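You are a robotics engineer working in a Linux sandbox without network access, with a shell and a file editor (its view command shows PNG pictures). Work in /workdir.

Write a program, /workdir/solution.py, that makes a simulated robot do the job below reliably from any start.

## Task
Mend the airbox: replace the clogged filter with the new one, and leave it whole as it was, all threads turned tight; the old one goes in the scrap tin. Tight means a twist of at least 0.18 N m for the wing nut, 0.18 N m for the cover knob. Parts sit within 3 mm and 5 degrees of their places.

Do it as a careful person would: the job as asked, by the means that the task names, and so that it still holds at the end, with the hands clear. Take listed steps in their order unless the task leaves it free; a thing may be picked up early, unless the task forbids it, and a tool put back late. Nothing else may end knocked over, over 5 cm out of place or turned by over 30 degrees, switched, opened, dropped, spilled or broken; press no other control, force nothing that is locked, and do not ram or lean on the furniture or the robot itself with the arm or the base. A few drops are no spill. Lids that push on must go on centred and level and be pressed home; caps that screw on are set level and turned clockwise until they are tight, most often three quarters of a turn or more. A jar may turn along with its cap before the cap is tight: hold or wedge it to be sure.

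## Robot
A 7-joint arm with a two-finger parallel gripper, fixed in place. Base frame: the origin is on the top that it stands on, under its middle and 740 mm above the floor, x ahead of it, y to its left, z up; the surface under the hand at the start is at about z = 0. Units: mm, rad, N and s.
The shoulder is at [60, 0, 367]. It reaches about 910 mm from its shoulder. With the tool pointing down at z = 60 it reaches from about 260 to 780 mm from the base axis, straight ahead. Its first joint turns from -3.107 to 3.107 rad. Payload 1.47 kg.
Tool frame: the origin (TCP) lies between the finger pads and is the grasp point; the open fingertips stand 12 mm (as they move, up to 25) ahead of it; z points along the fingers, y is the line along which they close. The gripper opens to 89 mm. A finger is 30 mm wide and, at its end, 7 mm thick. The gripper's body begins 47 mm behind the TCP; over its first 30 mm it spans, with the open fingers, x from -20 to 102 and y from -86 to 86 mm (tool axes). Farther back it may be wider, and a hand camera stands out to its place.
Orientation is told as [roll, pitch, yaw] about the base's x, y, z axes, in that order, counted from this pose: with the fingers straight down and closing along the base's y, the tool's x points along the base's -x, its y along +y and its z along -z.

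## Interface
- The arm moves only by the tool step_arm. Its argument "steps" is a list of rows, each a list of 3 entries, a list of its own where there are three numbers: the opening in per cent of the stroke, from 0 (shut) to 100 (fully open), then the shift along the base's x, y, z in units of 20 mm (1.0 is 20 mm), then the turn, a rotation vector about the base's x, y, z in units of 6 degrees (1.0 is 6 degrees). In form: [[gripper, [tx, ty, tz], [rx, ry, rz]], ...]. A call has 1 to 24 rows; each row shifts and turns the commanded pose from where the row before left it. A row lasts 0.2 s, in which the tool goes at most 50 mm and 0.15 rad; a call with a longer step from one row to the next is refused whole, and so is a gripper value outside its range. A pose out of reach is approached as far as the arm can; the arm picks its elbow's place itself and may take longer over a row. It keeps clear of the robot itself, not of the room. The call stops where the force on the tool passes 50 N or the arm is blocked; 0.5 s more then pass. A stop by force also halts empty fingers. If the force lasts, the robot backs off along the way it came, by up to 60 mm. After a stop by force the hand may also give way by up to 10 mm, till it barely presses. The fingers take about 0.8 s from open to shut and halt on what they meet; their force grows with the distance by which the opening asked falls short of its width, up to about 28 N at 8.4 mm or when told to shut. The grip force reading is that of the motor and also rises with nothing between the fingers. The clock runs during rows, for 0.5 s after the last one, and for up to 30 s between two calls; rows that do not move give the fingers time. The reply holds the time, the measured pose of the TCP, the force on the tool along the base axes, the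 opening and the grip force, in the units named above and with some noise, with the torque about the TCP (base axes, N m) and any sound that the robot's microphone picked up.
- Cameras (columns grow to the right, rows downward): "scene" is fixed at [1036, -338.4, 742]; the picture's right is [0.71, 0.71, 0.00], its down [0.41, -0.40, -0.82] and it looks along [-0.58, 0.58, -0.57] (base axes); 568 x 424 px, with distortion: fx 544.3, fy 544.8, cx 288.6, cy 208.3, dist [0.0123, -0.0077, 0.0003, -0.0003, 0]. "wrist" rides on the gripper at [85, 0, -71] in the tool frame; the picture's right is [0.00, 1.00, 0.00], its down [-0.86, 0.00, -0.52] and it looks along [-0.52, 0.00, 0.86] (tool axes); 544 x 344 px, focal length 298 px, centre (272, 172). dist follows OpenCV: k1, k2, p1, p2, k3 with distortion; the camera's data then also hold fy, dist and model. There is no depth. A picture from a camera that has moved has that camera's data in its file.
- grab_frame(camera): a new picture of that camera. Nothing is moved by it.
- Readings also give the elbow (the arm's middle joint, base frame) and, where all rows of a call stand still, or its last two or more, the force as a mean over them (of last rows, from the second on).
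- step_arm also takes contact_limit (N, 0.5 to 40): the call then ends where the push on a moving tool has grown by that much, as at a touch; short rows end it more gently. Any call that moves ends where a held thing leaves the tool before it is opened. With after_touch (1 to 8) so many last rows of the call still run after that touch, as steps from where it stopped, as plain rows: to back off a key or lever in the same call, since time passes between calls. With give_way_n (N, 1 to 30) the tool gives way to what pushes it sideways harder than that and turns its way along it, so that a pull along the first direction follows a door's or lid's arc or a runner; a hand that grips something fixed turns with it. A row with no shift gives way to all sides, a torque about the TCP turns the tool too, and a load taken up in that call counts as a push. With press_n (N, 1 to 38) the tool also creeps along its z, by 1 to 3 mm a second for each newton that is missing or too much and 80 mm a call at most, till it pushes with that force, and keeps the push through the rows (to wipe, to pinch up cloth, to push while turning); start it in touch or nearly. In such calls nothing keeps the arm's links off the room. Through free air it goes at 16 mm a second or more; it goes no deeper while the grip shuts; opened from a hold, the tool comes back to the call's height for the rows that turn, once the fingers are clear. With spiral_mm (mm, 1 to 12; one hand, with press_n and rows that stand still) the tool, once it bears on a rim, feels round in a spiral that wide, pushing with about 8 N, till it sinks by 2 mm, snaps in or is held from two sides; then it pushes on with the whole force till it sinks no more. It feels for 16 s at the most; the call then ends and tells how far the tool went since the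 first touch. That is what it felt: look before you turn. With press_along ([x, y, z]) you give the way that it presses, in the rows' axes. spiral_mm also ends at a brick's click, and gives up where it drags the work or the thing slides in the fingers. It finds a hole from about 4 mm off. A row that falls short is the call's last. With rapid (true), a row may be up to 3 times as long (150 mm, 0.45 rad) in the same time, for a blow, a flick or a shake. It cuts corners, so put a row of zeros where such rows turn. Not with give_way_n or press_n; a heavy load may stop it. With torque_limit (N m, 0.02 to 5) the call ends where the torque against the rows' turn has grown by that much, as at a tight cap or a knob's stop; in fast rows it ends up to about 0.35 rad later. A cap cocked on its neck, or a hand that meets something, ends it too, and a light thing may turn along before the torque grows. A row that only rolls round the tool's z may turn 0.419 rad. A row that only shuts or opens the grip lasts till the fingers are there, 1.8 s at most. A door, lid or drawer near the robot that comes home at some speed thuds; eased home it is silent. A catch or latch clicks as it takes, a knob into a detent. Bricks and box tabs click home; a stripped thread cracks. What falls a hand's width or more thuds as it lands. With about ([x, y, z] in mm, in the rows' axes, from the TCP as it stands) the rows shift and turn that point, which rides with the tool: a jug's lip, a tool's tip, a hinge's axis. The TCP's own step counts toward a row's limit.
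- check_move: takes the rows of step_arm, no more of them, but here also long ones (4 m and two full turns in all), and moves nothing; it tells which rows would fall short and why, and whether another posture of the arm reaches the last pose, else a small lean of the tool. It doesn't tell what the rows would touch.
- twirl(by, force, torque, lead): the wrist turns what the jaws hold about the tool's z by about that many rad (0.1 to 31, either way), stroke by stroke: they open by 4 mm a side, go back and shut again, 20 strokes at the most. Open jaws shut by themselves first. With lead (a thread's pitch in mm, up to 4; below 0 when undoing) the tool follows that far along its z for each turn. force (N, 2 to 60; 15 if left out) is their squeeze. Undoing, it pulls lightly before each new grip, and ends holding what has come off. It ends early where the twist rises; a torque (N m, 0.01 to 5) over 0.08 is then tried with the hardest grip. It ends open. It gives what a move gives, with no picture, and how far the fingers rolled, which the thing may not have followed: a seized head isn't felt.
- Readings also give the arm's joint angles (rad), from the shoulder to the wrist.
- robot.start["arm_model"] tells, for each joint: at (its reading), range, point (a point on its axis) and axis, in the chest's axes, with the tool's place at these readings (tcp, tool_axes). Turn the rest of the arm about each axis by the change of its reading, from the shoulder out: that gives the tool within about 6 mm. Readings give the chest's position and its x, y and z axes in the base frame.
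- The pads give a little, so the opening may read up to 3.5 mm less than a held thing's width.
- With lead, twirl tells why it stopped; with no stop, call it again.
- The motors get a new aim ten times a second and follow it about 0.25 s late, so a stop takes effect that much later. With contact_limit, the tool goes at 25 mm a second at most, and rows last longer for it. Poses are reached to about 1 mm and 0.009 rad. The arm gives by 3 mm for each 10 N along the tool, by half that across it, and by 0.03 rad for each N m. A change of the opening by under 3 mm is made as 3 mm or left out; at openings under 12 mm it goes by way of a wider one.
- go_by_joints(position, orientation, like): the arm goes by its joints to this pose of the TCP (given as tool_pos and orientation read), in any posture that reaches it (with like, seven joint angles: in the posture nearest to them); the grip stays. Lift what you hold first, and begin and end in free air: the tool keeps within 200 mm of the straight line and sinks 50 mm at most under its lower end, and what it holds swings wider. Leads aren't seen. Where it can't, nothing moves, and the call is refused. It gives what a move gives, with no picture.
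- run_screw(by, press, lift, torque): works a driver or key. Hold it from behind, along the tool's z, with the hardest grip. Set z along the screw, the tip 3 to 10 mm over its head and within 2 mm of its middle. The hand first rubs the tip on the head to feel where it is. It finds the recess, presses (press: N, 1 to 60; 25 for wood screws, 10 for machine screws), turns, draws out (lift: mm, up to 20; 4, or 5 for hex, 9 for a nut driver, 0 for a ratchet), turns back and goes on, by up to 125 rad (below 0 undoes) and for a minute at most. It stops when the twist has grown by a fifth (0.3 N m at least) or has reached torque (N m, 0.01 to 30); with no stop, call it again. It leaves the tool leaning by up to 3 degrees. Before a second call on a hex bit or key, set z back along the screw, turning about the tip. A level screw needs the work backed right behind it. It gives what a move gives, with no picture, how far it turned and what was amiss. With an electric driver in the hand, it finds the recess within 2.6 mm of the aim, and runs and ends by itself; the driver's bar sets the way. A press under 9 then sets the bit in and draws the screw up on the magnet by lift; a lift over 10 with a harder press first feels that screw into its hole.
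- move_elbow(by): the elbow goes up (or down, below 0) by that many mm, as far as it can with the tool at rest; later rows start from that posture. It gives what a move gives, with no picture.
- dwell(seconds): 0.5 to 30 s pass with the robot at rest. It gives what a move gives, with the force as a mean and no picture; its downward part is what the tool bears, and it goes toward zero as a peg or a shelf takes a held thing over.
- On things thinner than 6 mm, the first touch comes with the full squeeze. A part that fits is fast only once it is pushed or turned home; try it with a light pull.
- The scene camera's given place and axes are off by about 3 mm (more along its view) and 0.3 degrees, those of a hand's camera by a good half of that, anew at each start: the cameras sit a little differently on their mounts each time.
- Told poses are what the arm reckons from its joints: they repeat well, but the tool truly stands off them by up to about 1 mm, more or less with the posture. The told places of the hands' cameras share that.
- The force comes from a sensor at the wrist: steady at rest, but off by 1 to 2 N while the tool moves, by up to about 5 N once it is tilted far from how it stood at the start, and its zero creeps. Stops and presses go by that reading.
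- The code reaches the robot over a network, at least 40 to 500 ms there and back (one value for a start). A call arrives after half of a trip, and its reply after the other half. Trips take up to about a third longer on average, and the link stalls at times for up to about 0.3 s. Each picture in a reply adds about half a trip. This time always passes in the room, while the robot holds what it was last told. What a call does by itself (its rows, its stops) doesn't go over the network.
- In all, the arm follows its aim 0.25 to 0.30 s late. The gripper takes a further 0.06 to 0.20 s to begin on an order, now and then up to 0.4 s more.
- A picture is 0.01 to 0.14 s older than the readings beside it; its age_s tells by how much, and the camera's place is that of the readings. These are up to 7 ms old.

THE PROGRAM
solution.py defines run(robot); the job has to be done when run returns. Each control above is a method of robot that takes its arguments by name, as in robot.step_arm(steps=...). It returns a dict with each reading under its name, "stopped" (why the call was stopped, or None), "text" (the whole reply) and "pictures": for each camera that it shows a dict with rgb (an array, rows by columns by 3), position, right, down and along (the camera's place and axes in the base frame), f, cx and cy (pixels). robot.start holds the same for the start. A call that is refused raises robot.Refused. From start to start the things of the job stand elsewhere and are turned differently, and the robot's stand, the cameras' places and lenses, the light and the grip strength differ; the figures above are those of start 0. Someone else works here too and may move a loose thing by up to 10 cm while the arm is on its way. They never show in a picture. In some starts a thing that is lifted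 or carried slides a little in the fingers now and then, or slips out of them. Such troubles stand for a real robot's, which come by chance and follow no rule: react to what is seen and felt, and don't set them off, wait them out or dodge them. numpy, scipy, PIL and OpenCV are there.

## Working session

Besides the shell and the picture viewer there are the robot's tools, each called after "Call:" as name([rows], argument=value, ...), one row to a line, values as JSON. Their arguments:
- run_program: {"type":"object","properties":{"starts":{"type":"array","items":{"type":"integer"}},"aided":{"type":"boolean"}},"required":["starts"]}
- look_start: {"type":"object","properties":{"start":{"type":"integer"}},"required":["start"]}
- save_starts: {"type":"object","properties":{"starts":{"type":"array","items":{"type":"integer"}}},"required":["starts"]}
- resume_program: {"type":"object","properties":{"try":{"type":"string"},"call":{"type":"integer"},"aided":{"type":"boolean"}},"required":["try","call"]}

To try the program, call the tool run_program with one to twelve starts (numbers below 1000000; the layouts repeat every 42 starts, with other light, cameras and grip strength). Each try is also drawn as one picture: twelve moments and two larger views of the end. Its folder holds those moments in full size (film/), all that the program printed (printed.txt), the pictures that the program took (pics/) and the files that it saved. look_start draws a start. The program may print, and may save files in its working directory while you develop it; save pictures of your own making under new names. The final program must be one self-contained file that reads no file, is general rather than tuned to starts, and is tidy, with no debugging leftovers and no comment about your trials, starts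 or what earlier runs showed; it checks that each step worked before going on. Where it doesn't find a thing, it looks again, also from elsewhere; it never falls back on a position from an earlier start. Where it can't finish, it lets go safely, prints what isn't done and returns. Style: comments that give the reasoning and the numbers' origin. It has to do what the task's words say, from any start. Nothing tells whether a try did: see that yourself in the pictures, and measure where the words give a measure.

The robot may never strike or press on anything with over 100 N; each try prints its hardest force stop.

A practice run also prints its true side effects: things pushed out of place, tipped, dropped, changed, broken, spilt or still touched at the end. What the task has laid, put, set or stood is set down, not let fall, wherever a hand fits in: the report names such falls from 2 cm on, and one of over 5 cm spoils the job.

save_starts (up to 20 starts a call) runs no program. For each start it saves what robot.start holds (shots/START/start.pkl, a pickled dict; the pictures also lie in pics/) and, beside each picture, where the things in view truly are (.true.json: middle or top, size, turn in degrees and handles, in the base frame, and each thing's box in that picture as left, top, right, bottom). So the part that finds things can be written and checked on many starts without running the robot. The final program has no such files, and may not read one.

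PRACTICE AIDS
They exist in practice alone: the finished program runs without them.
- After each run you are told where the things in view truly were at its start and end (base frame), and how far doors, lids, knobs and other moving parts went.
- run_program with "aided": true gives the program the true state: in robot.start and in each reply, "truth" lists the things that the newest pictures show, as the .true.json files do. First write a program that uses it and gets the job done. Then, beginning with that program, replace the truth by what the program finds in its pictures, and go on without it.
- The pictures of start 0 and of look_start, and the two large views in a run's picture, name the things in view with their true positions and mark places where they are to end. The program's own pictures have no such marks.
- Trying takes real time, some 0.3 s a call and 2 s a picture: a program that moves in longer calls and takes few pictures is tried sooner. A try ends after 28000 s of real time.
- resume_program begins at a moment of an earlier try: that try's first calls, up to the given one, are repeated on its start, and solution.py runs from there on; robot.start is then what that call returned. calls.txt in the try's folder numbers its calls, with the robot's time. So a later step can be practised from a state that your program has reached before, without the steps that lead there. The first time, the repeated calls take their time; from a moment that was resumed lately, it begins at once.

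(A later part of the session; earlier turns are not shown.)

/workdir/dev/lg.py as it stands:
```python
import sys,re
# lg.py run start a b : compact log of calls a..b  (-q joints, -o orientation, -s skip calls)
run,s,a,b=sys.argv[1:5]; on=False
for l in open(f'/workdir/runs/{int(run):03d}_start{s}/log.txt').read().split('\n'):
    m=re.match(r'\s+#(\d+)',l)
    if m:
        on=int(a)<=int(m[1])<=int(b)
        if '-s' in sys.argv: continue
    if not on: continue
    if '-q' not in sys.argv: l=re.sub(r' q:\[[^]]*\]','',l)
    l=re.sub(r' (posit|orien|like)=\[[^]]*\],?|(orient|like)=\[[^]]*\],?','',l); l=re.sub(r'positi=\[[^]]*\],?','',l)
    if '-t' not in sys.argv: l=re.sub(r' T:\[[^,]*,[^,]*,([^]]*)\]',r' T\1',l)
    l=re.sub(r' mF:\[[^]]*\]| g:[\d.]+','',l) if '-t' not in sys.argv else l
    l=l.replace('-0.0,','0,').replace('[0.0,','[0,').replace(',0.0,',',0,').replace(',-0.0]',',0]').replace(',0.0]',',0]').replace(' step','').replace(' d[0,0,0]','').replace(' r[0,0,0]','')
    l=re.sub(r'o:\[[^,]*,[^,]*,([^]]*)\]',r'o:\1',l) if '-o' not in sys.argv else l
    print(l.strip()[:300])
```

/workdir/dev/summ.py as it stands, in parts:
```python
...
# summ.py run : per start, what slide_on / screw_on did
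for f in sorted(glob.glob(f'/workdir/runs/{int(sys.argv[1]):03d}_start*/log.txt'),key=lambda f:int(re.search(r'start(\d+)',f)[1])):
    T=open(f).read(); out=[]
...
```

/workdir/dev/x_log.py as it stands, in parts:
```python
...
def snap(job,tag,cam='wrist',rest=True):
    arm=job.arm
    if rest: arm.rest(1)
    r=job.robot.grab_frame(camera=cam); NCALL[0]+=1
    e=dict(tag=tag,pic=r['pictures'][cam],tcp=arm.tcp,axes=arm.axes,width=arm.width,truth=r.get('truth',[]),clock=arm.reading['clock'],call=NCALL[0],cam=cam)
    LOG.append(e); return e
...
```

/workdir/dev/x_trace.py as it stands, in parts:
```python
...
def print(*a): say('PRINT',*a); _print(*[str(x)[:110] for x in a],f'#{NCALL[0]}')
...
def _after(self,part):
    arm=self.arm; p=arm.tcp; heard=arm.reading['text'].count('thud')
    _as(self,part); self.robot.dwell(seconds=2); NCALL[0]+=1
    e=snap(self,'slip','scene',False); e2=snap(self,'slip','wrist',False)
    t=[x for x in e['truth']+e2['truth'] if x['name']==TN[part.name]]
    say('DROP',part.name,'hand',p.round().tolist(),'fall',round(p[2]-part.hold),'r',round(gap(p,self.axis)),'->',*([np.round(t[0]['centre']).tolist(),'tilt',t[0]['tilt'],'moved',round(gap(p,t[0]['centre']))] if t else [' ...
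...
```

Call:
run_program(starts=[20,21,27,11,29,42,45,46,47,50,51,55], aided=true)

```text
start 20: the program ran to its end; ended at 888 s after 545 calls; force stops 0; side effects: none; picture: runs/028_start20/film.png
truly, at the start (base frame, mm): new filter middle [197.0, 188.0, 23.0], turned 133.0 degrees; airbox cover middle [330.0, 290.0, 117.0], turned 0.0 degrees; cover knob middle [330.0, 290.0, 178.0], turned 0.0 degrees; air scrap top [452.0, 140.0, 4.0], turned -33.0 degrees; leaflet middle [367.0, 542.0, 133.0], turned -1.0 degrees
truly, at the end (base frame, mm): airbox cover middle [329.0, 290.0, 117.0], turned -30.0 degrees; cover knob middle [330.0, 290.0, 178.0], turned 155.0 degrees; clogged filter middle [454.0, 148.0, 27.0], turned 0.0 degrees; air scrap top [452.0, 140.0, 4.0], turned -33.0 degrees; leaflet middle [367.0, 542.0, 133.0], turned -1.0 degrees; scrap tin middle [452.0, 140.0, 14.0], turned -33.0 degrees
Trying again with the wing nut: the wing nut has been moved. #334
The airbox is mended, and the clogged filter is in the tin. #544

start 21: the program ran to its end; ended at 987 s after 546 calls; force stops 0; side effects: none; picture: runs/028_start21/film.png
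truly, at the start (base frame, mm): new filter middle [271.0, -87.0, 23.0], turned 174.0 degrees; airbox cover middle [474.0, -63.0, 117.0], turned -45.0 degrees; cover knob middle [474.0, -63.0, 178.0], turned -45.0 degrees; air scrap top [658.0, -209.0, 4.0], turned -17.0 degrees
truly, at the end (base frame, mm): airbox cover middle [474.0, -63.0, 117.0], turned -151.0 degrees; cover knob middle [474.0, -63.0, 178.0], turned 74.0 degrees; clogged filter middle [666.0, -209.0, 27.0], turned -47.0 degrees; air scrap top [658.0, -209.0, 4.0], turned -17.0 degrees; leaflet middle [729.0, 51.0, 133.0], turned -39.0 degrees; scrap tin middle [658.0, -209.0, 14.0], turned -17.0 degrees
The airbox is mended, and the clogged filter is in the tin. #545

start 27: the program ran to its end; ended at 189 s after 104 calls; force stops 0; side effects: none; picture: runs/028_start27/film.png
truly, at the start (base frame, mm): new filter middle [233.0, 45.0, 23.0], turned 121.0 degrees; airbox cover middle [403.0, -63.0, 117.0], turned -45.0 degrees; cover knob middle [403.0, -63.0, 178.0], turned -45.0 degrees; air scrap top [543.0, -219.0, 4.0], turned -48.0 degrees
truly, at the end (base frame, mm): new filter middle [233.0, 45.0, 23.0], turned 121.0 degrees; filter lid middle [403.0, -63.0, 117.0], turned -45.0 degrees; stud seal middle [403.0, -63.0, 146.0], turned -45.0 degrees; airbox cover middle [175.0, -211.0, 51.0], turned -16.0 degrees; wing nut middle [403.0, -63.0, 138.0], turned -45.0 degrees; cover knob middle [352.0, -372.0, 10.0], turned 137.0 degrees; clogged filter middle [403.0, -63.0, 89.0], turned -45.0 degrees; air scrap top [543.0, -219.0, 4.0], turned -48.0 degrees; scrap tin middle [543.0, -219.0, 14.0], turned -48.0 degrees; rocker arm middle [479.0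, -411.0, 7.0], turned -57.0 degrees
Trying again with the cover: it slipped out of the fingers. #102
CRASH AttributeError("'Job' object has no attribute 'robot'") ['attempt', '_after'] # 103

start 11: the program ran to its end; ended at 996 s after 521 calls; force stops 0; side effects: none; picture: runs/028_start11/film.png
truly, at the start (base frame, mm): new filter middle [198.0, 247.0, 23.0], turned 12.0 degrees; airbox cover middle [380.0, 240.0, 117.0], turned 0.0 degrees; cover knob middle [380.0, 240.0, 178.0], turned 0.0 degrees; air scrap top [600.0, 207.0, 4.0], turned 17.0 degrees
truly, at the end (base frame, mm): airbox cover middle [380.0, 239.0, 117.0], turned 0.0 degrees; cover knob middle [380.0, 240.0, 178.0], turned -140.0 degrees; clogged filter middle [608.0, 211.0, 27.0], turned -2.0 degrees; air scrap top [600.0, 207.0, 4.0], turned 17.0 degrees; scrap tin middle [600.0, 207.0, 14.0], turned 17.0 degrees; leaflet middle [588.0, 491.0, 133.0], turned -5.0 degrees
The airbox is mended, and the clogged filter is in the tin. #520

start 29: the program ran to its end; ended at 885 s after 481 calls; force stops 0; side effects: air knob on the floor; picture: runs/028_start29/film.png
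truly, at the start (base frame, mm): new filter middle [189.0, 331.0, 23.0], turned -27.0 degrees; airbox cover middle [380.0, 240.0, 117.0], turned 0.0 degrees; cover knob middle [380.0, 240.0, 178.0], turned 0.0 degrees; air scrap top [599.0, 283.0, 4.0], turned 12.0 degrees
truly, at the end (base frame, mm): airbox cover middle [381.0, 240.0, 117.0], turned 30.0 degrees; clogged filter middle [597.0, 283.0, 27.0], turned -1.0 degrees; rocker arm middle [680.0, 48.0, 7.0], turned -12.0 degrees; scrap tin middle [599.0, 283.0, 14.0], turned 12.0 degrees
Trying again with the cover knob: it slipped out of the fingers. #479
CRASH AttributeError("'Job' object has no attribute 'robot'") ['attempt', '_after'] # 480

start 42: the program ran to its end; ended at 1066 s after 540 calls; force stops 0; side effects: none; picture: runs/028_start42/film.png
truly, at the start (base frame, mm): new filter middle [274.0, 178.0, 23.0], turned -163.0 degrees; airbox cover middle [480.0, 240.0, 117.0], turned 0.0 degrees; cover knob middle [480.0, 240.0, 178.0], turned 0.0 degrees; air scrap top [676.0, 208.0, 4.0], turned -16.0 degrees
truly, at the end (base frame, mm): airbox cover middle [480.0, 241.0, 117.0], turned 0.0 degrees; cover knob middle [480.0, 240.0, 178.0], turned 65.0 degrees; clogged filter middle [681.0, 210.0, 27.0], turned -2.0 degrees; air scrap top [676.0, 208.0, 4.0], turned -16.0 degrees; scrap tin middle [676.0, 208.0, 14.0], turned -16.0 degrees; leaflet middle [686.0, 446.0, 133.0], turned -5.0 degrees
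Trying again with the cover: the cover was missed. #448
The airbox is mended, and the clogged filter is in the tin. #539

start 45: the program ran to its end; ended at 848 s after 528 calls; force stops 0; side effects: none; picture: runs/028_start45/film.png
truly, at the start (base frame, mm): new filter middle [325.0, 261.0, 23.0], turned -137.0 degrees; airbox cover middle [480.0, 290.0, 117.0], turned 0.0 degrees; cover knob middle [480.0, 290.0, 178.0], turned 0.0 degrees; air scrap top [715.0, 303.0, 4.0], turned -8.0 degrees
truly, at the end (base frame, mm): airbox cover middle [480.0, 291.0, 117.0], turned 15.0 degrees; cover knob middle [480.0, 290.0, 178.0], turned 54.0 degrees; clogged filter middle [723.0, 303.0, 27.0], turned -2.0 degrees; air scrap top [715.0, 303.0, 4.0], turned -8.0 degrees; leaflet middle [649.0, 538.0, 133.0], turned -4.0 degrees; scrap tin middle [715.0, 303.0, 14.0], turned -8.0 degrees
Trying again with the filter lid: the filter lid has been moved. #296
The airbox is mended, and the clogged filter is in the tin. #527

start 46: the program ran to its end; ended at 846 s after 538 calls; force stops 0; side effects: none; picture: runs/028_start46/film.png
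truly, at the start (base frame, mm): new filter middle [250.0, 249.0, 23.0], turned 149.0 degrees; airbox cover middle [430.0, 240.0, 117.0], turned 0.0 degrees; cover knob middle [430.0, 240.0, 178.0], turned 0.0 degrees; air scrap top [637.0, 239.0, 4.0], turned -22.0 degrees
truly, at the end (base frame, mm): airbox cover middle [431.0, 240.0, 117.0], turned 0.0 degrees; cover knob middle [430.0, 240.0, 178.0], turned 46.0 degrees; clogged filter middle [643.0, 242.0, 27.0], turned -1.0 degrees; air scrap top [637.0, 239.0, 4.0], turned -22.0 degrees; leaflet middle [452.0, 472.0, 133.0], turned 1.0 degrees; scrap tin middle [637.0, 239.0, 14.0], turned -22.0 degrees
Trying again with the filter lid: the filter lid has been moved. #310
The airbox is mended, and the clogged filter is in the tin. #537

start 47: the program ran to its end; ended at 929 s after 527 calls; force stops 0; side effects: none; picture: runs/028_start47/film.png
truly, at the start (base frame, mm): new filter middle [275.0, 377.0, 23.0], turned -6.0 degrees; airbox cover middle [430.0, 290.0, 117.0], turned 0.0 degrees; cover knob middle [430.0, 290.0, 178.0], turned 0.0 degrees; air scrap top [530.0, 159.0, 4.0], turned 16.0 degrees; scrap tin middle [530.0, 159.0, 14.0], turned 16.0 degrees
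truly, at the end (base frame, mm): airbox cover middle [429.0, 290.0, 117.0], turned 0.0 degrees; cover knob middle [430.0, 290.0, 178.0], turned 100.0 degrees; clogged filter middle [525.0, 158.0, 27.0], turned 1.0 degrees; air scrap top [530.0, 159.0, 4.0], turned 16.0 degrees; scrap tin middle [530.0, 159.0, 14.0], turned 16.0 degrees; leaflet middle [587.0, 568.0, 133.0], turned 3.0 degrees
The airbox is mended, and the clogged filter is in the tin. #526

start 50: the program ran to its end; ended at 885 s after 530 calls; force stops 0; side effects: none; picture: runs/028_start50/film.png
truly, at the start (base frame, mm): new filter middle [306.0, 186.0, 23.0], turned 4.0 degrees; airbox cover middle [480.0, 240.0, 117.0], turned 0.0 degrees; cover knob middle [480.0, 240.0, 178.0], turned 0.0 degrees; air scrap top [653.0, 231.0, 4.0], turned -9.0 degrees
truly, at the end (base frame, mm): airbox cover middle [479.0, 240.0, 117.0], turned 0.0 degrees; cover knob middle [480.0, 240.0, 178.0], turned -135.0 degrees; clogged filter middle [650.0, 230.0, 27.0], turned -1.0 degrees; air scrap top [653.0, 231.0, 4.0], turned -9.0 degrees; leaflet middle [545.0, 445.0, 133.0], turned 4.0 degrees; scrap tin middle [653.0, 231.0, 14.0], turned -9.0 degrees
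The airbox is mended, and the clogged filter is in the tin. #529

start 51: the program ran to its end; ended at 704 s after 352 calls; force stops 0; side effects: none; picture: runs/028_start51/film.png
truly, at the start (base frame, mm): new filter middle [262.0, 260.0, 23.0], turned -122.0 degrees; airbox cover middle [430.0, 290.0, 117.0], turned 0.0 degrees; cover knob middle [430.0, 290.0, 178.0], turned 0.0 degrees; air scrap top [664.0, 269.0, 4.0], turned -37.0 degrees
truly, at the end (base frame, mm): new filter middle [277.0, 247.0, 23.0], turned -95.0 degrees; filter lid middle [579.0, 100.0, 12.0], turned 0.0 degrees; stud seal middle [130.0, 389.0, 6.0], turned -1.0 degrees; airbox cover middle [400.0, 90.0, 51.0], turned 15.0 degrees; wing nut middle [230.0, 390.0, 10.0], turned 115.0 degrees; cover knob middle [170.0, 450.0, 10.0], turned 151.0 degrees; clogged filter middle [669.0, 271.0, 27.0], turned -1.0 degrees; air scrap top [664.0, 269.0, 4.0], turned -37.0 degrees; vent plug middle [-5.0, 258.0, 9.0], turned 0.0 degrees; leaflet middle [513.0, 571.0, 133.0], turned -2.0 degrees
Trying again with the new filter: the new filter does not go on. #295
Trying again with the new filter: the new filter does not go on. #325
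Trying again with the new filter: the new filter cannot be set down. #331
Trying again with the new filter: the new filter cannot be set down. #335
Trying again with the new filter: the new filter cannot be set down. #339
Giving up: the new filter cannot be set down. Not done: fit the new filter, put on the filter lid, put on the  #344

start 55: the program ran to its end; ended at 353 s after 222 calls; force stops 0; side effects: none; picture: runs/028_start55/film.png
truly, at the start (base frame, mm): new filter middle [269.0, 189.0, 23.0], turned 109.0 degrees; airbox cover middle [430.0, 290.0, 117.0], turned 0.0 degrees; cover knob middle [430.0, 290.0, 178.0], turned 0.0 degrees; air scrap top [617.0, 279.0, 4.0], turned 6.0 degrees
truly, at the end (base frame, mm): new filter middle [269.0, 189.0, 23.0], turned 109.0 degrees; filter lid middle [430.0, 290.0, 117.0], turned 0.0 degrees; stud seal middle [129.0, 402.0, 6.0], turned -3.0 degrees; airbox cover middle [431.0, 91.0, 51.0], turned 15.0 degrees; wing nut middle [430.0, 297.0, 182.0], turned -155.0 degrees; cover knob middle [610.0, 42.0, 10.0], turned 166.0 degrees; clogged filter middle [430.0, 290.0, 89.0], turned 0.0 degrees; air scrap top [617.0, 279.0, 4.0], turned 6.0 degrees; leaflet middle [502.0, 523.0, 133.0], turned -9.0 degrees; scrap tin middle [617.0, 279.0, 14.0], turned 6.0 degrees; rocker arm middle [730.0, 98.0, 7.0], turned -12.0 degrees
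Trying again with the wing nut: it slipped out of the fingers. #220
CRASH AttributeError("'Job' object has no attribute 'robot'") ['attempt', '_after'] # 221
```

```bash
cd /workdir && sed -i 's/self.robot.dwell/arm.robot.dwell/' dev/x_trace.py && sed -i 's/r=job.robot.grab_frame/r=arm.robot.grab_frame/' dev/x_log.py; python3 dev/lg.py 28 29 470 481 -t | cut -c1-260; echo; python3 dev/lg.py 28 55 214 222 -t| cut -c1-260; echo;  python3 dev/lg.py 28 27 97 104 -t| cut -c1-260; tail -4 runs/028_start29/calls.txt | cut -c1-300
```

```text
#471 869 n3 g100 d[-0.1,0.9,-0.1] r[0,0,-0.26]  p:[551.0,-18.1,240.0] o:1.309 F:[-0.2,0.4,0.4] T:[-0.02,-0.06,-0.02] w:88.8 g:0.0
#472 870 n1 g58  p:[550.9,-17.8,239.9] o:1.309 mF:[-0.17,0.14,0.7] T:[0.01,-0.05,-0.01] w:52.0 g:0.0
#473 873 n7 g58 d[-0.1,-0.2,-180.5]  p:[551.1,-18.3,59.4] o:1.309 F:[-0.1,0.2,0.7] T:[0.01,-0.06,-0.01] w:52.0 g:0.1
#474 874 n1 g58  p:[550.6,-18.3,59.5] o:1.309 mF:[-0.21,0.05,0.75] T:[0,-0.06,0] w:52.0 g:0.1
PIC 29 put_on/pick_up/grasp new filter:[380, 240, 89]y-12t0 airbox cover:[381, 240, 117]y30t0 cover knob:[550, -18, 10]y165t0
= part_scores ('cover knob', 0.97, [551.0, -18.0])
#476 875 n1 g58 d[0,0.4,0]  p:[550.6,-18.3,59.4] o:1.309 F:[-0.2,0,0.7] T:[0.03,-0.06,-0.01] w:52.0 g:0.0
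#477 877 n7 g58 d[0,0,-32.0] contac=4 p:[550.4,-17.5,27.0] o:1.309 F:[-0.2,0.2,0.8] T:[0,-0.06,-0.01] w:52.0 g:0.1
#478 879 n1 g0  p:[550.3,-17.5,27.1] o:1.309 mF:[-0.24,0.14,0.93] T:[0,-0.07,-0.02] w:34.4 g:27.9
>> slide_on #478
#479 882 n7 g0 d[0,0,197.5]  p:[550.7,-18.4,224.4] o:1.309 F:[-0.3,0,0.2] T:[0.02,-0.07,-0.01] w:34.4 g:27.6
PRINT Trying again with the cover knob: it slipped out of the fingers.
> after_slip cover knob #479
#480 884 n1 g58  p:[551.3,-17.6,224.8] o:2.377 mF:[-0.29,0.09,0.83] T:[0.01,-0.09,0] w:51.6 g:0.1 heard:thud,thud
Traceback (most recent call last):
File "solution.py", line 1111, in attempt
return(part)
File "solution.py", line 1187, in g
try: return f(self,*a,**k)
~^^^^^^^^^^^^^
File "solution.py", line 1038, in put_on
self.slide_on(pose)
~~~~~~~~~~~~~^^^^^^
File "solution.py", line 1187, in g
try: return f(self,*a,**k)
~^^^^^^^^^^^^^
File "solution.py", line 950, in slide_on
self.carry(pose)
~~~~~~~~~~^^^^^^
File "solution.py", line 919, in carry
self.travel(pose, self.arm.pose.tcp[2])
~~~~~~~~~~~^^^^^^^^^^^^^^^^^^^^^^^^^^^^
File "solution.py", line 728, in travel
arm.roll(turn)
~~~~~~~~^^^^^^
File "solution.py", line 280, in roll
stopped = self.send([(np.zeros(3), np.array([0, 0, angle / n]))] * n, **options)
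File "solution.py", line 186, in send
stopped = self.call("step_arm",s=rows[i:i + 24], **options)
File "solution.py", line 1169, in _logged
st=_call(self,control,**k); NCALL[0]+=1
File "solution.py", line 158, in call
raise Slipped("it slipped out of the fingers")
<run_path>.Slipped: it slipped out of the fingers

During handling of the above exception, another exception occurred:

Traceback (most recent call last):
File "solution.py", line 1219, in run
try: _run(robot)
~~~~^^^^^^^
File "solution.py", line 1148, in run
job.attempt(*to_do[0][1:])
~~~~~~~~~~~^^^^^^^^^^^^^^^
File "solution.py", line 1117, in attempt
self.after_slip(part)
~~~~~~~~~~~~~~~^^^^^^
File "solution.py", line 1225, in _after
_as(self,part); self.robot.dwell(seconds=2); NCALL[0]+=1
^^^^^^^^^^
AttributeError: 'Job' object has no attribute 'robot'. Did you mean: 'room'?



#214 337 n6 g0 d[0,0,9.0] contac=7 p:[429.6,290.2,162.4] o:0.035 F:[-1.5,-3.8,0] T:[-0.05,0.14,-0.02] w:16.5 g:26.6 stopped in row 4:TOUCH
#215 340 n1 g60  p:[429.5,290.1,162.3] o:0.035 mF:[0.51,-0.42,-0.15] T:[0.01,0.09,0] w:52.8 g:0.1
#216 342 n9 g60 r[0,0,-3.14]  p:[430.4,291.8,162.7] o:-3.112 F:[0.3,0.3,-0.2] T:[-0.05,0.05,0] w:52.8 g:0.1
#217 343 n1 g60 d[0,0,-0.4]  p:[430.5,291.6,161.7] o:-3.108 F:[0.5,0.1,0] T:[-0.02,0.07,-0.01] w:52.8 g:0.1
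#218 344 n1 g0  p:[430.5,290.3,161.9] o:-3.11 mF:[0.31,-1.52,0.2] T:[-0.07,0.07,-0.02] w:16.5 g:26.8
#219 347 n9 g0 r[0,0,3.14]  p:[429.2,290.6,161.9] o:0.037 F:[-0.9,-3.3,1.0] T:[-0.04,0.11,-0.01] w:16.5 g:27.4
#220 348 n6 g0 d[0,0,9.0] contac=7 p:[429.8,291.5,170.9] o:0.033 F:[0.5,-0.6,-0.7] T:[0.04,0.11,0] w:16.5 g:26.7
>> park #220
>>> set_down #220
PRINT Trying again with the wing nut: it slipped out of the fingers.
> after_slip wing nut #220
#221 353 n1 g60  p:[430.2,291.7,226.2] o:0.031 mF:[0.61,-0.28,0.03] T:[0.02,0.11,-0.01] w:53.2 g:0.1
Traceback (most recent call last):
File "solution.py", line 1111, in attempt
return(part)
File "solution.py", line 1187, in g
try: return f(self,*a,**k)
~^^^^^^^^^^^^^
File "solution.py", line 1025, in take_off
self.park()
~~~~~~~~~^^
File "solution.py", line 1187, in g
try: return f(self,*a,**k)
~^^^^^^^^^^^^^
File "solution.py", line 944, in park
self.set_down(self.best_pose(poses, part.opening, [part.name]))
~~~~~~~~~~~~~^^^^^^^^^^^^^^^^^^^^^^^^^^^^^^^^^^^^^^^^^^^^^^^^^^
File "solution.py", line 1187, in g
try: return f(self,*a,**k)
~^^^^^^^^^^^^^
File "solution.py", line 929, in set_down
self.carry(pose)
~~~~~~~~~~^^^^^^
File "solution.py", line 918, in carry
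self.lift()
~~~~~~~~~^^
File "solution.py", line 914, in lift
elif arm.pose.tcp[2] < CARRY + part.hold - 2 and arm.feel(CARRY + part.hold, limit=15):
~~~~~~~~^^^^^^^^^^^^^^^^^^^^^^^^^^^^^
File "solution.py", line 238, in feel
stopped = self.send(self.rows_to(goal,), contact_limit=limit)
File "solution.py", line 186, in send
stopped = self.call("step_arm",s=rows[i:i + 24], **options)
File "solution.py", line 1169, in _logged
st=_call(self,control,**k); NCALL[0]+=1
File "solution.py", line 158, in call
raise Slipped("it slipped out of the fingers")
<run_path>.Slipped: it slipped out of the fingers

During handling of the above exception, another exception occurred:

Traceback (most recent call last):
File "solution.py", line 1219, in run
try: _run(robot)
~~~~^^^^^^^
File "solution.py", line 1148, in run
job.attempt(*to_do[0][1:])
~~~~~~~~~~~^^^^^^^^^^^^^^^
File "solution.py", line 1117, in attempt
self.after_slip(part)
~~~~~~~~~~~~~~~^^^^^^
File "solution.py", line 1225, in _after
_as(self,part); self.robot.dwell(seconds=2); NCALL[0]+=1
^^^^^^^^^^
AttributeError: 'Job' object has no attribute 'robot'. Did you mean: 'room'?



#97 172 n1 g67  p:[402.7,-63.2,239.5] o:-1.834 mF:[-0.48,-0.37,-0.27] T:[0.08,-0.1,0.03] w:60.0 g:0.1
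#98 174 n1 g67 d[0.1,0.6,-24.9]  p:[402.3,-62.6,214.7] o:-1.834 F:[-0.2,-0.3,-0.1] T:[0.03,-0.04,0.02] w:60.0 g:0.0
#99 176 n7 g67 d[0,0,-32.0] contac=4 p:[402.8,-62.6,182.6] o:-1.834 F:[-0.3,-0.3,-0.1] T:[0.04,-0.04,0.02] w:60.0 g:0.0
#100 178 n1 g0  p:[403.1,-62.5,182.9] o:-1.834 mF:[-0.43,-0.51,-0.02] T:[0.08,-0.05,0.02] w:40.0 g:27.9
>> park #100
>>> set_down #100
#101 183 n24 g0 d[0,0,116.9] contac=15 p:[402.9,-62.6,300.2] o:-1.834 F:[-0.2,-0.4,-1.8] T:[0.07,-0.03,0.01] w:40.0 g:28.3
#102 185 n3 g0 d[0,0,14.6] contac=15 p:[402.6,-62.4,315.0] o:-1.834 F:[-0.4,-0.5,-1.5] T:[0.08,-0.07,0.03] w:40.0 g:27.6
PRINT Trying again with the cover: it slipped out of the fingers.
> after_slip cover #102
#103 189 n1 g67  p:[266.1,-198.5,315.5] o:-1.833 mF:[-0.45,-0.32,-0.44] T:[0.06,-0.06,0.02] w:60.0 g:0.1
Traceback (most recent call last):
File "solution.py", line 1111, in attempt
return(part)
File "solution.py", line 1187, in g
try: return f(self,*a,**k)
~^^^^^^^^^^^^^
File "solution.py", line 1025, in take_off
self.park()
~~~~~~~~~^^
File "solution.py", line 1187, in g
try: return f(self,*a,**k)
~^^^^^^^^^^^^^
File "solution.py", line 944, in park
self.set_down(self.best_pose(poses, part.opening, [part.name]))
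~~~~~~~~~~~~~^^^^^^^^^^^^^^^^^^^^^^^^^^^^^^^^^^^^^^^^^^^^^^^^^^
File "solution.py", line 1187, in g
try: return f(self,*a,**k)
~^^^^^^^^^^^^^
File "solution.py", line 929, in set_down
self.carry(pose)
~~~~~~~~~~^^^^^^
File "solution.py", line 919, in carry
self.travel(pose, self.arm.pose.tcp[2])
~~~~~~~~~~~^^^^^^^^^^^^^^^^^^^^^^^^^^^^
File "solution.py", line 730, in travel
arm.fly(pose.at_height(z))
~~~~~~~^^^^^^^^^^^^^^^^^^^
File "solution.py", line 274, in fly
self.move(start.towards(goal, leg / legs),=20 if self.held else 45)
~~~~~~~~~^^^^^^^^^^^^^^^^^^^^^^^^^^^^^^^^^^^^^^^^^^^^^^^^^^^^^^^^^^^^^^^
File "solution.py", line 212, in move
stopped = self.send(self.rows_to(goal,))
File "solution.py", line 186, in send
stopped = self.call("step_arm",s=rows[i:i + 24], **options)
File "solution.py", line 1169, in _logged
st=_call(self,control,**k); NCALL[0]+=1
File "solution.py", line 158, in call
raise Slipped("it slipped out of the fingers")
<run_path>.Slipped: it slipped out of the fingers

During handling of the above exception, another exception occurred:

Traceback (most recent call last):
File "solution.py", line 1219, in run
try: _run(robot)
~~~~^^^^^^^
File "solution.py", line 1148, in run
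job.attempt(*to_do[0][1:])
~~~~~~~~~~~^^^^^^^^^^^^^^^
File "solution.py", line 1117, in attempt
self.after_slip(part)
~~~~~~~~~~~~~~~^^^^^^
File "solution.py", line 1225, in _after
_as(self,part); self.robot.dwell(seconds=2); NCALL[0]+=1
^^^^^^^^^^
AttributeError: 'Job' object has no attribute 'robot'. Did you mean: 'room'?


478 879.4 s step_arm
479 881.5 s step_arm
480 882.9 s step_arm
481 884.5 s step_arm
```

```bash
cd /workdir && python3 dev/lg.py 28 51 270 336 -o | cut -c1-250
```

```text
#270 507 n1 g100  p:[653.6,265.2,240.2] o:[0,-0.002,-1.309] T-0.01 w:88.8
PIC 14 scrap/look_at new filter:[262, 260, 23]y-122t0 filter lid:[579, 100, 12]y0t0 airbox cover:[400, 90, 51]y15t0 cover knob:[170, 450, 10]y151t0 clogged filter:[669, 271, 27]y-1t0
= part_scores ('clogged filter', 1.0, [668.0, 270.0])
= find_tin (0.85, [663.9171631204097, 269.5788760860674])
> fit new filter #271
>> sight new filter #271
#272 510 n5 g100 d[-195.8,-4.8,-0.1]  p:[458.6,260.1,240.6] o:[0,-0.002,-1.309] F:[0.2,-0.3,-0.4] T0.0 w:88.8
#273 512 n5 g100 d[-196.1,-4.9,-0.3]  p:[262.2,254.2,240.2] o:[0.003,-0.004,-1.309] F:[0,-0.4,-0.2] T-0.02 w:88.8
#274 514 n1 g100  p:[261.9,255.2,240.1] o:[0,-0.002,-1.309] T-0.02 w:88.8
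#275 515 n1 g100  p:[262.0,255.2,240.2] o:[0,-0.002,-1.309] T-0.01 w:88.8
PIC 15 pick_up_filter/sight/search_part/viewpoints/look_at new filter:[262, 260, 23]y-122t0 filter lid:[579, 100, 12]y0t0 airbox cover:[400, 90, 51]y15t0 cover knob:[170, 450, 10]y151t0
= part_scores ('new filter', 1.0, [260.0, 258.0])
#277 518 n5 g100 d[9.4,20.9,0] r[-0.24,-0.11,0.35]  p:[271.7,276.3,240.4] o:[0.003,-0.264,-0.953] F:[0.2,-0.6,-0.4] T0.0 w:88.8
#278 519 n5 g100 d[9.3,20.7,-0.1] r[-0.19,-0.19,0.35]  p:[280.7,297.2,240.1] o:[0,-0.536,-0.602] F:[0.4,-0.5,-0.2] T-0.01 w:88.8
#279 521 go_b   p:[280.7,297.6,240.1] o:[0,-0.536,-0.606] F:[0.4,-0.1,-0.2] T-0.03 w:88.8
#280 522 n1 g47  p:[280.6,297.7,240.0] o:[0,-0.536,-0.604] T-0.03 w:41.6
#281 524 n6 g47 d[0.1,-1.0,-162.1] r[0,0,0.01]  p:[280.5,296.9,78.2] o:[-0.003,-0.539,-0.597] F:[0.3,-0.2,0] T-0.02 w:41.6
#282 526 n1 g47  p:[280.3,296.4,78.1] o:[-0.003,-0.537,-0.597] T-0.03 w:41.6
PIC 16 fit/pick_up_filter/grasp new filter:[262, 260, 23]y-122t0 filter lid:[579, 100, 12]y0t0 airbox cover:[400, 90, 51]y15t0 cover knob:[170, 450, 10]y151t0
= part_scores ('new filter', 1.0, [260.0, 258.0])
#284 527 n1 g47 d[1.5,1.5,-0.1]  p:[282.5,297.6,78.3] o:[-0.003,-0.537,-0.597] F:[0.5,-0.2,-0.3] T-0.02 w:41.6
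#285 530 n7 g47 d[0,0,-32.1] contac=4 p:[282.2,297.6,46.1] o:[-0.003,-0.537,-0.597] F:[0.3,-0.2,-0.2] T-0.02 w:41.6
#286 531 n1 g0  p:[282.4,297.7,46.4] o:[0,-0.537,-0.597] T-0.01 w:27.9
>> slide_on #286
#287 533 n7 g0 d[0,0,197.5]  p:[281.3,297.7,243.8] o:[0.002,-0.543,-0.597] F:[0.7,0.1,-0.9] T-0.03 w:27.6
#288 536 n9 g0 d[168.3,30.1,0]  p:[450.7,327.4,242.8] o:[0.002,-0.543,-0.597] F:[0.4,0,-1.1] T-0.01 w:27.6
#289 542 n24 g0 d[0,0,-70.5] contac=4 p:[450.3,327.2,173.5] o:[0.002,-0.543,-0.597] F:[0.3,-0.1,-1.0] T-0.01 w:27.6
#290 546 n19 g0 d[0,0,-55.8] contac=4 p:[450.3,328.4,119.9] o:[0.004,-0.539,-0.599] F:[-0.1,1.7,1.0] T-0.08 w:27.6
#291 548 n8 g0 d[0,0,-11.9] contac=3 p:[449.6,329.3,114.8] o:[0.007,-0.538,-0.601] F:[0.4,2.9,0.5] T-0.07 w:27.6 stopped in row 5:TOUCH
#292 565 n2 g0 press_=8,spiral=4,press_=[0, 0, -1] p:[453.8,341.7,114.7] o:[-0.049,-0.511,-0.523] T-0.17 w:27.6 the tool went since the first touch:[3.8,12.4,0.5]
#293 566 n4 g0 d[0,0,2.3] r[0.04,-0.02,0.02] contac=4 p:[453.4,341.3,115.2] o:[-0.049,-0.51,-0.525] F:[-0.5,-0.4,0.6] T-0.06 w:27.6 stopped in row 2:TOUCH
#294 584 n2 g0 press_=8,spiral=4,press_=[0, 0, -1] p:[454.0,342.1,114.9] o:[-0.045,-0.506,-0.538] T-0.08 w:27.6 the tool went since the first touch:[0.5,0.7,-0.1]
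#295 585 n4 g0 d[0,0,2.1] r[0.03,-0.02,0.02] contac=4 p:[453.6,341.6,115.0] o:[-0.045,-0.501,-0.527] F:[0.2,-0.6,0.4] T-0.01 w:27.6 stopped in row 3:TOUCH
PRINT Trying again with the new filter: the new filter does not go on.
> park #295
>> set_down #295
#296 590 n24 g0 d[0,0,118.6] contac=15 p:[453.3,342.3,232.8] o:[-0.042,-0.501,-0.529] F:[0.4,-0.2,-1.1] T-0.01 w:26.8
#297 592 n2 g0 d[0,0,9.9] contac=15 p:[453.3,341.8,241.8] o:[-0.042,-0.501,-0.529] F:[0.4,-0.3,-1.1] T-0.01 w:26.8
#298 595 n10 g0 d[-176.2,-44.1,0] r[-0.02,-0.03,0.01]  p:[277.4,297.5,241.8] o:[-0.045,-0.538,-0.517] F:[0.5,-0.4,-1.0] T-0.01 w:26.8
#299 596 n2 g0  p:[277.7,297.5,241.9] o:[-0.045,-0.536,-0.517] T-0.03 w:26.8
#300 598 n4 g0 d[0.1,0.5,-0.1] r[0.03,-0.02,0.02]  p:[278.2,298.4,242.4] o:[0,-0.543,-0.529] F:[0.7,-0.2,-1.1] T-0.03 w:26.8
#301 599 n5 g0 d[-0.1,-0.1,-141.0]  p:[277.3,298.1,101.2] o:[0.002,-0.543,-0.522] F:[0.6,-0.1,-0.9] T-0.03 w:25.2
#302 602 n10 g0 d[0,0,-47.1] contac=4 p:[277.8,298.9,59.1] o:[0.002,-0.543,-0.52] F:[0.7,-0.1,-0.5] T-0.02 w:25.6 stopped in row 10:TOUCH
#303 604 n1 g47  p:[277.9,298.9,59.1] o:[0.002,-0.543,-0.52] T-0.02 w:41.6
#304 605 n2 g47 d[0,0,35.0]  p:[277.5,298.0,94.5] o:[0.002,-0.541,-0.52] F:[0.7,-0.1,-0.2] T-0.02 w:41.6
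> fit new filter #304
>> sight new filter #304
#305 607 n4 g47 d[0,0,145.8]  p:[277.0,298.2,239.9] o:[0.002,-0.539,-0.522] F:[0.3,-0.3,-0.1] T-0.01 w:41.6
#306 609 n5 g47 d[-17.0,-40.0,0] r[0.27,0.47,0]  p:[260.5,259.1,240.0] o:[0.004,0.002,-0.523] F:[0.6,-0.3,-0.2] T-0.01 w:41.6
#307 610 n1 g100  p:[260.5,259.0,240.1] o:[0.002,0.002,-0.523] T-0.01 w:88.4
#308 611 n1 g100  p:[260.5,259.0,240.1] o:[0.002,0.002,-0.523] T-0.01 w:88.4
PIC 17 pick_up_filter/sight/search_part/viewpoints/look_at new filter:[268, 255, 23]y-109t0 filter lid:[579, 100, 12]y0t0 airbox cover:[400, 90, 51]y15t0 cover knob:[170, 450, 10]y151t0 clogged filter:[669, 271, 27]y-1t0
= part_scores ('new filter', 1.0, [265.0, 254.0])
#310 614 n5 g100 d[24.9,33.7,0] r[-0.29,-0.46,-0.08]  p:[286.1,291.9,240.6] o:[0.004,-0.541,-0.608] F:[0.8,-0.5,0] T0.0 w:88.4
#311 616 n1 g47  p:[285.8,292.0,240.3] o:[0.002,-0.541,-0.606] T0.0 w:42.0
#312 618 n6 g47 d[-0.2,0.1,-162.2]  p:[285.9,292.1,77.9] o:[-0.002,-0.536,-0.599] F:[0.3,0.2,-0.3] T-0.03 w:42.0
#313 619 n1 g47  p:[285.5,291.6,78.1] o:[-0.002,-0.534,-0.597] T-0.04 w:42.0
PIC 18 fit/pick_up_filter/grasp new filter:[268, 255, 23]y-109t0 filter lid:[579, 100, 12]y0t0 airbox cover:[400, 90, 51]y15t0 cover knob:[170, 450, 10]y151t0
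= part_scores ('new filter', 1.0, [266.0, 254.0])
#315 620 n1 g47 d[2.2,1.8,0]  p:[288.2,293.7,78.1] o:[-0.002,-0.534,-0.597] F:[0.4,-0.1,-0.1] T-0.03 w:42.0
#316 623 n7 g47 d[0,0,-32.0] contac=4 p:[287.8,293.9,46.1] o:[-0.002,-0.543,-0.597] F:[0.4,-0.1,0] T-0.02 w:42.0
#317 624 n1 g0  p:[287.8,294.0,46.3] o:[0,-0.543,-0.599] T-0.03 w:26.8
>> slide_on #317
#318 626 n7 g0 d[0,0,197.5]  p:[287.9,293.0,243.2] o:[-0.002,-0.541,-0.599] F:[0.8,-0.2,-1.2] T-0.03 w:26.0
#319 629 n9 g0 d[162.5,34.5,0]  p:[450.3,327.5,242.9] o:[-0.004,-0.534,-0.601] F:[-2.0,0.4,-1.5] T-0.11 w:25.6
#320 635 n24 g0 d[0,0,-70.5] contac=4 p:[450.9,328.0,173.7] o:[-0.002,-0.541,-0.599] F:[0.2,0.1,-0.8] T-0.04 w:25.2
#321 637 n19 g0 d[0,0,-55.8] contac=4 p:[451.0,328.0,159.5] o:[0,-0.542,-0.599] F:[0.4,-0.1,-1.0] T-0.01 w:24.8 stopped in row 8:TOUCH
#322 640 n2 g0 press_=8,spiral=4,press_=[0, 0, -1] p:[455.6,329.0,152.2] o:[-0.051,-0.541,-0.551] T0.0 w:24.8 the tool went since the first touch:[3.4,0.1,-5.6] stopped in row 2:it sank and bears again,or is held from two sides; the commanded pose is
#323 642 n12 g0 d[0,0,-35.2] r[0.04,-0.02,0.03] contac=4 p:[456.4,329.2,152.1] o:[-0.047,-0.539,-0.553] F:[0.9,-0.6,-0.4] T0.01 w:24.8 stopped in row 2:TOUCH
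#324 651 n2 g0 press_=8,spiral=4,press_=[0, 0, -1] p:[450.5,336.3,145.8] o:[-0.033,-0.527,-0.522] T-0.03 w:24.8 the tool went since the first touch:[-6.7,6.8,-5.5] stopped in row 2:it sank and bears again,or is held from two sides; the commanded pose
#325 652 n10 g0 d[0,0,-28.8] r[0.02,-0.01,0.02] contac=4 p:[450.4,336.4,145.5] o:[-0.033,-0.527,-0.522] F:[0.6,0.1,-1.0] T-0.03 w:24.8 stopped in row 3:TOUCH
PRINT Trying again with the new filter: the new filter does not go on.
> park #325
>> set_down #325
#326 657 n20 g0 d[0,0,98.0] contac=15 p:[450.6,336.1,243.6] o:[-0.03,-0.527,-0.523] F:[0.7,0,-1.2] T-0.04 w:24.8
#327 660 n9 g0 d[-168.2,-42.8,0] r[-0.01,-0.01,0]  p:[281.5,292.6,243.4] o:[-0.026,-0.536,-0.524] F:[0.4,0.1,-1.1] T-0.02 w:24.8
#328 661 n2 g0  p:[282.0,292.8,243.7] o:[-0.026,-0.536,-0.524] T-0.03 w:24.8
#329 662 n2 g0 d[0.3,0.7,-0.2] r[0.02,-0.01,0.01]  p:[282.3,293.9,242.7] o:[0,-0.543,-0.524] F:[0.5,0.1,-1.3] T-0.04 w:24.8
#330 664 n5 g0 d[0,-0.1,-142.3]  p:[282.5,294.2,100.2] o:[0,-0.543,-0.525] F:[0.5,0.2,-0.8] T-0.03 w:24.8
#331 667 n10 g0 d[0,0,-46.8] contac=4 p:[282.6,293.9,73.6] o:[0,-0.543,-0.525] F:[0.5,0.1,-0.8] T-0.03 w:24.8 stopped in row 8:TOUCH
PRINT Trying again with the new filter: the new filter cannot be set down.
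> park #331
>> set_down #331
#332 669 n6 g0 d[0,0,169.9]  p:[282.2,293.6,243.0] o:[-0.002,-0.543,-0.524] F:[0.6,-0.1,-1.2] T-0.02 w:24.8
#333 670 n1 g0 d[0,-0.2,0]  p:[282.6,293.9,242.9] o:[0,-0.543,-0.525] F:[0.6,0.2,-1.0] T-0.04 w:24.8
#334 672 n5 g0 d[-0.1,-0.1,-142.2]  p:[282.7,293.8,101.2] o:[0.002,-0.543,-0.525] F:[0.5,0.2,-0.7] T-0.03 w:24.8
#335 674 n10 g0 d[0,0,-47.1] contac=4 p:[282.3,293.7,72.0] o:[0,-0.543,-0.525] F:[0.5,0,-0.7] T-0.02 w:25.2 stopped in row 8:TOUCH
PRINT Trying again with the new filter: the new filter cannot be set down.
> park #335
>> set_down #335
#336 676 n6 g0 d[0,0,171.5]  p:[282.0,293.2,244.6] o:[-0.002,-0.541,-0.522] F:[0.7,0.1,-0.9] T-0.04 w:25.2
```

```bash
cd /workdir && sed -i "s/    if not on: continue/    if not on or not re.match(r'\\\\s*(#|>|PIC|=|PRINT|DROP)',l): continue/" dev/lg.py && cat > dev/fg.py <<'E'
import sys,re,glob
# fg.py run.. : filter grips: pitch, widths while held, landing height
for run in sys.argv[1:]:
  for f in sorted(glob.glob(f'/workdir/runs/{int(run):03d}_start*/log.txt'),key=lambda f:int(re.search(r'start(\d+)',f)[1])):
    out=[];cur=None
    for l in open(f):
        m=re.search(r' (g\d+)? ?d?.*? p:\[([^]]*)\] o:\[([^]]*)\].* w:([\d.]+) g:([\d.]+)',l)
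        if not m: continue
        p=eval(m[2]);o=eval(m[3]);w=float(m[4]);g=float(m[5])
        if abs(o[1])>0.3 and g>10:
            if cur is None: cur=dict(p=o[1],w=[],z0=p[2],g=g,sp=0)
            if not cur['w'] or cur['w'][-1]!=w: cur['w'].append(w)
            cur['z']=p[2]; cur['sp']+='spiral=' in l
        elif cur: out.append(f"p{cur['p']:+.1f} g{cur['g']:.0f} {cur['z0']:.0f}->{cur['z']:.1f}{'*'*cur['sp']} {cur['w'][:6]}"); cur=None
    print(re.search(r'(\d+)_start(\d+)',f)[0][1:].replace('_start','/'),' | '.join(out))
E
python3 dev/fg.py 27 28
```

```text
27/1 p+0.6 g28 112->54.2 [27.9, 27.2] | p+0.6 g28 46->111.6 [27.9]
27/2 p+0.6 g28 112->50.2 [28.4] | p-0.5 g28 46->112.5* [26.4, 26.0]
27/6 p+0.6 g28 112->54.2 [27.1, 26.0] | p-0.5 g28 46->111.9 [28.1, 27.6]
27/10 p+0.6 g25 112->50.2 [27.6, 27.3] | p-0.5 g25 46->111.5 [27.6]
27/11 p+0.6 g28 112->49.6 [28.5] | p-0.5 g28 46->51.8** [27.6, 26.7, 27.3, 26.7] | p-0.5 g28 46->112.2 [26.7]
27/12 p+0.6 g28 112->54.3 [28.4, 27.6] | p-0.5 g28 46->112.2 [27.2]
27/15 p+0.6 g28 113->50.9 [26.5] | p+0.6 g28 46->112.2 [26.9]
27/20 p-0.5 g28 112->50.4 [26.9]
27/21 p-0.5 g28 112->50.5 [27.7]
27/25 p+0.6 g28 112->50.3 [27.5] | p-0.5 g27 46->111.9 [27.2]
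27/27 p-0.5 g28 113->50.7 [28.1]
27/29 
28/11 p+0.6 g28 113->50.8 [28.5, 27.9] | p-0.5 g28 46->111.5 [27.6]
28/20 p-0.5 g28 112->49.9 [28.1] | p-0.5 g28 46->111.8 [27.1]
28/21 p+0.6 g28 112->49.9 [28.0, 27.7] | p-0.5 g28 46->112.0 [28.0]
28/27 
28/29 p-0.5 g28 112->50.1 [26.8] | p-0.5 g28 46->112.4 [28.0]
28/42 p+0.6 g28 113->50.8 [28.3] | p-0.5 g28 46->112.3 [28.1]
28/45 p+0.6 g28 112->50.4 [28.5] | p-0.5 g28 47->113.1 [27.6]
28/46 p+0.6 g28 112->49.9 [28.3] | p-0.5 g28 46->111.9 [26.5]
28/47 p-0.5 g28 112->49.5 [26.4] | p-0.5 g28 46->112.3 [26.9]
28/50 p-0.5 g25 112->50.2 [26.5] | p-0.5 g26 46->112.0 [27.3]
28/51 p+0.6 g28 113->50.5 [28.3] | p-0.5 g26 46->59.1** [27.9, 27.6, 26.8, 25.2, 25.6] | p-0.5 g27 46->72.4** [26.8, 26.0, 25.6, 25.2, 24.8, 25.2]
28/55 
```

```bash
cd /workdir && ls runs/028_start51/film; python3 - <<'E'
from PIL import Image
import glob
fs=sorted(glob.glob('/workdir/runs/028_start51/film/*'))
im=Image.open(fs[-2]); print(im.size)
E
grep -n "Trying\|Giving" runs/028_start51/printed.txt | cut -c1-120; python3 dev/lg.py 28 51 317 321 -t -o | cut -c1-250
```

```text
00_0s.png
01_25s.png
02_63s.png
03_88s.png
04_127s.png
05_161s.png
06_232s.png
07_290s.png
08_403s.png
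09_503s.png
10_660s.png
11_704s.png
(640, 400)
1:Trying again with the new filter: the new filter does not go on. #295
2:Trying again with the new filter: the new filter does not go on. #325
3:Trying again with the new filter: the new filter cannot be set down. #331
4:Trying again with the new filter: the new filter cannot be set down. #335
5:Trying again with the new filter: the new filter cannot be set down. #339
6:Giving up: the new filter cannot be set down. Not done: fit the new filter, put on the filter lid, put on the  #344
#317 624 n1 g0  p:[287.8,294.0,46.3] o:[0,-0.543,-0.599] mF:[0.79,0.03,0.22] T:[0.07,0.08,-0.03] w:26.8 g:26.6
>> slide_on #317
#318 626 n7 g0 d[0,0,197.5]  p:[287.9,293.0,243.2] o:[-0.002,-0.541,-0.599] F:[0.8,-0.2,-1.2] T:[0.05,0.1,-0.03] w:26.0 g:26.8
#319 629 n9 g0 d[162.5,34.5,0]  p:[450.3,327.5,242.9] o:[-0.004,-0.534,-0.601] F:[-2.0,0.4,-1.5] T:[0.14,0.21,-0.11] w:25.6 g:26.0
#320 635 n24 g0 d[0,0,-70.5] contac=4 p:[450.9,328.0,173.7] o:[-0.002,-0.541,-0.599] F:[0.2,0.1,-0.8] T:[0.03,0.1,-0.04] w:25.2 g:27.2
#321 637 n19 g0 d[0,0,-55.8] contac=4 p:[451.0,328.0,159.5] o:[0,-0.542,-0.599] F:[0.4,-0.1,-1.0] T:[0.03,0.06,-0.01] w:24.8 g:27.0 stopped in row 8:TOUCH
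```

View /workdir/runs/028_start51/film.png

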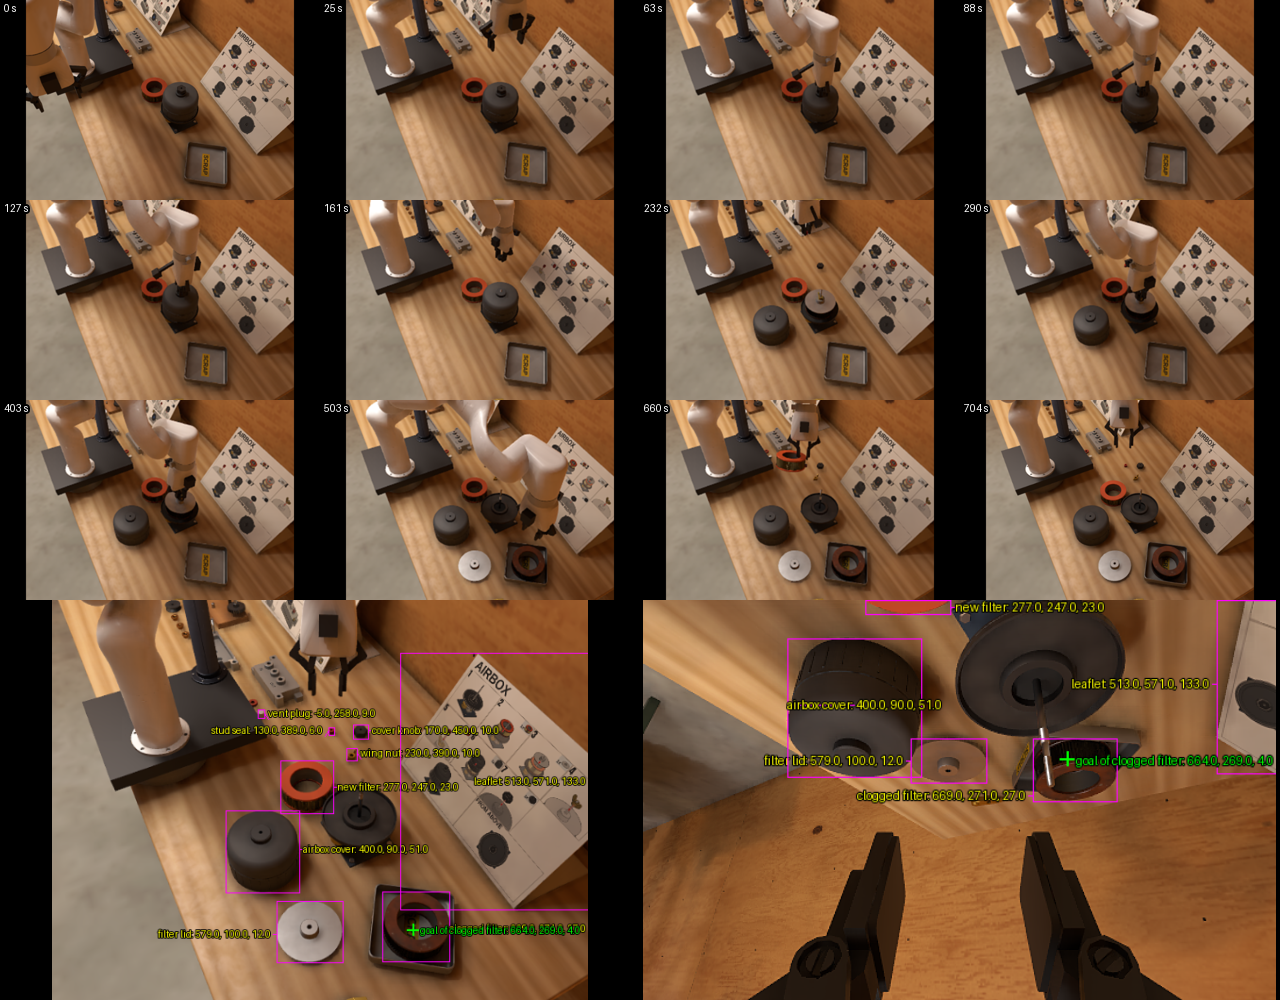

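```bash
cd /workdir && python3 - <<'E'
from PIL import Image
im=Image.open('/workdir/runs/028_start51/film/10_660s.png').crop((240,0,400,180)).resize((640,720),Image.LANCZOS); im.save('/tmp/a.png')
E
```

```text
(no output)
```

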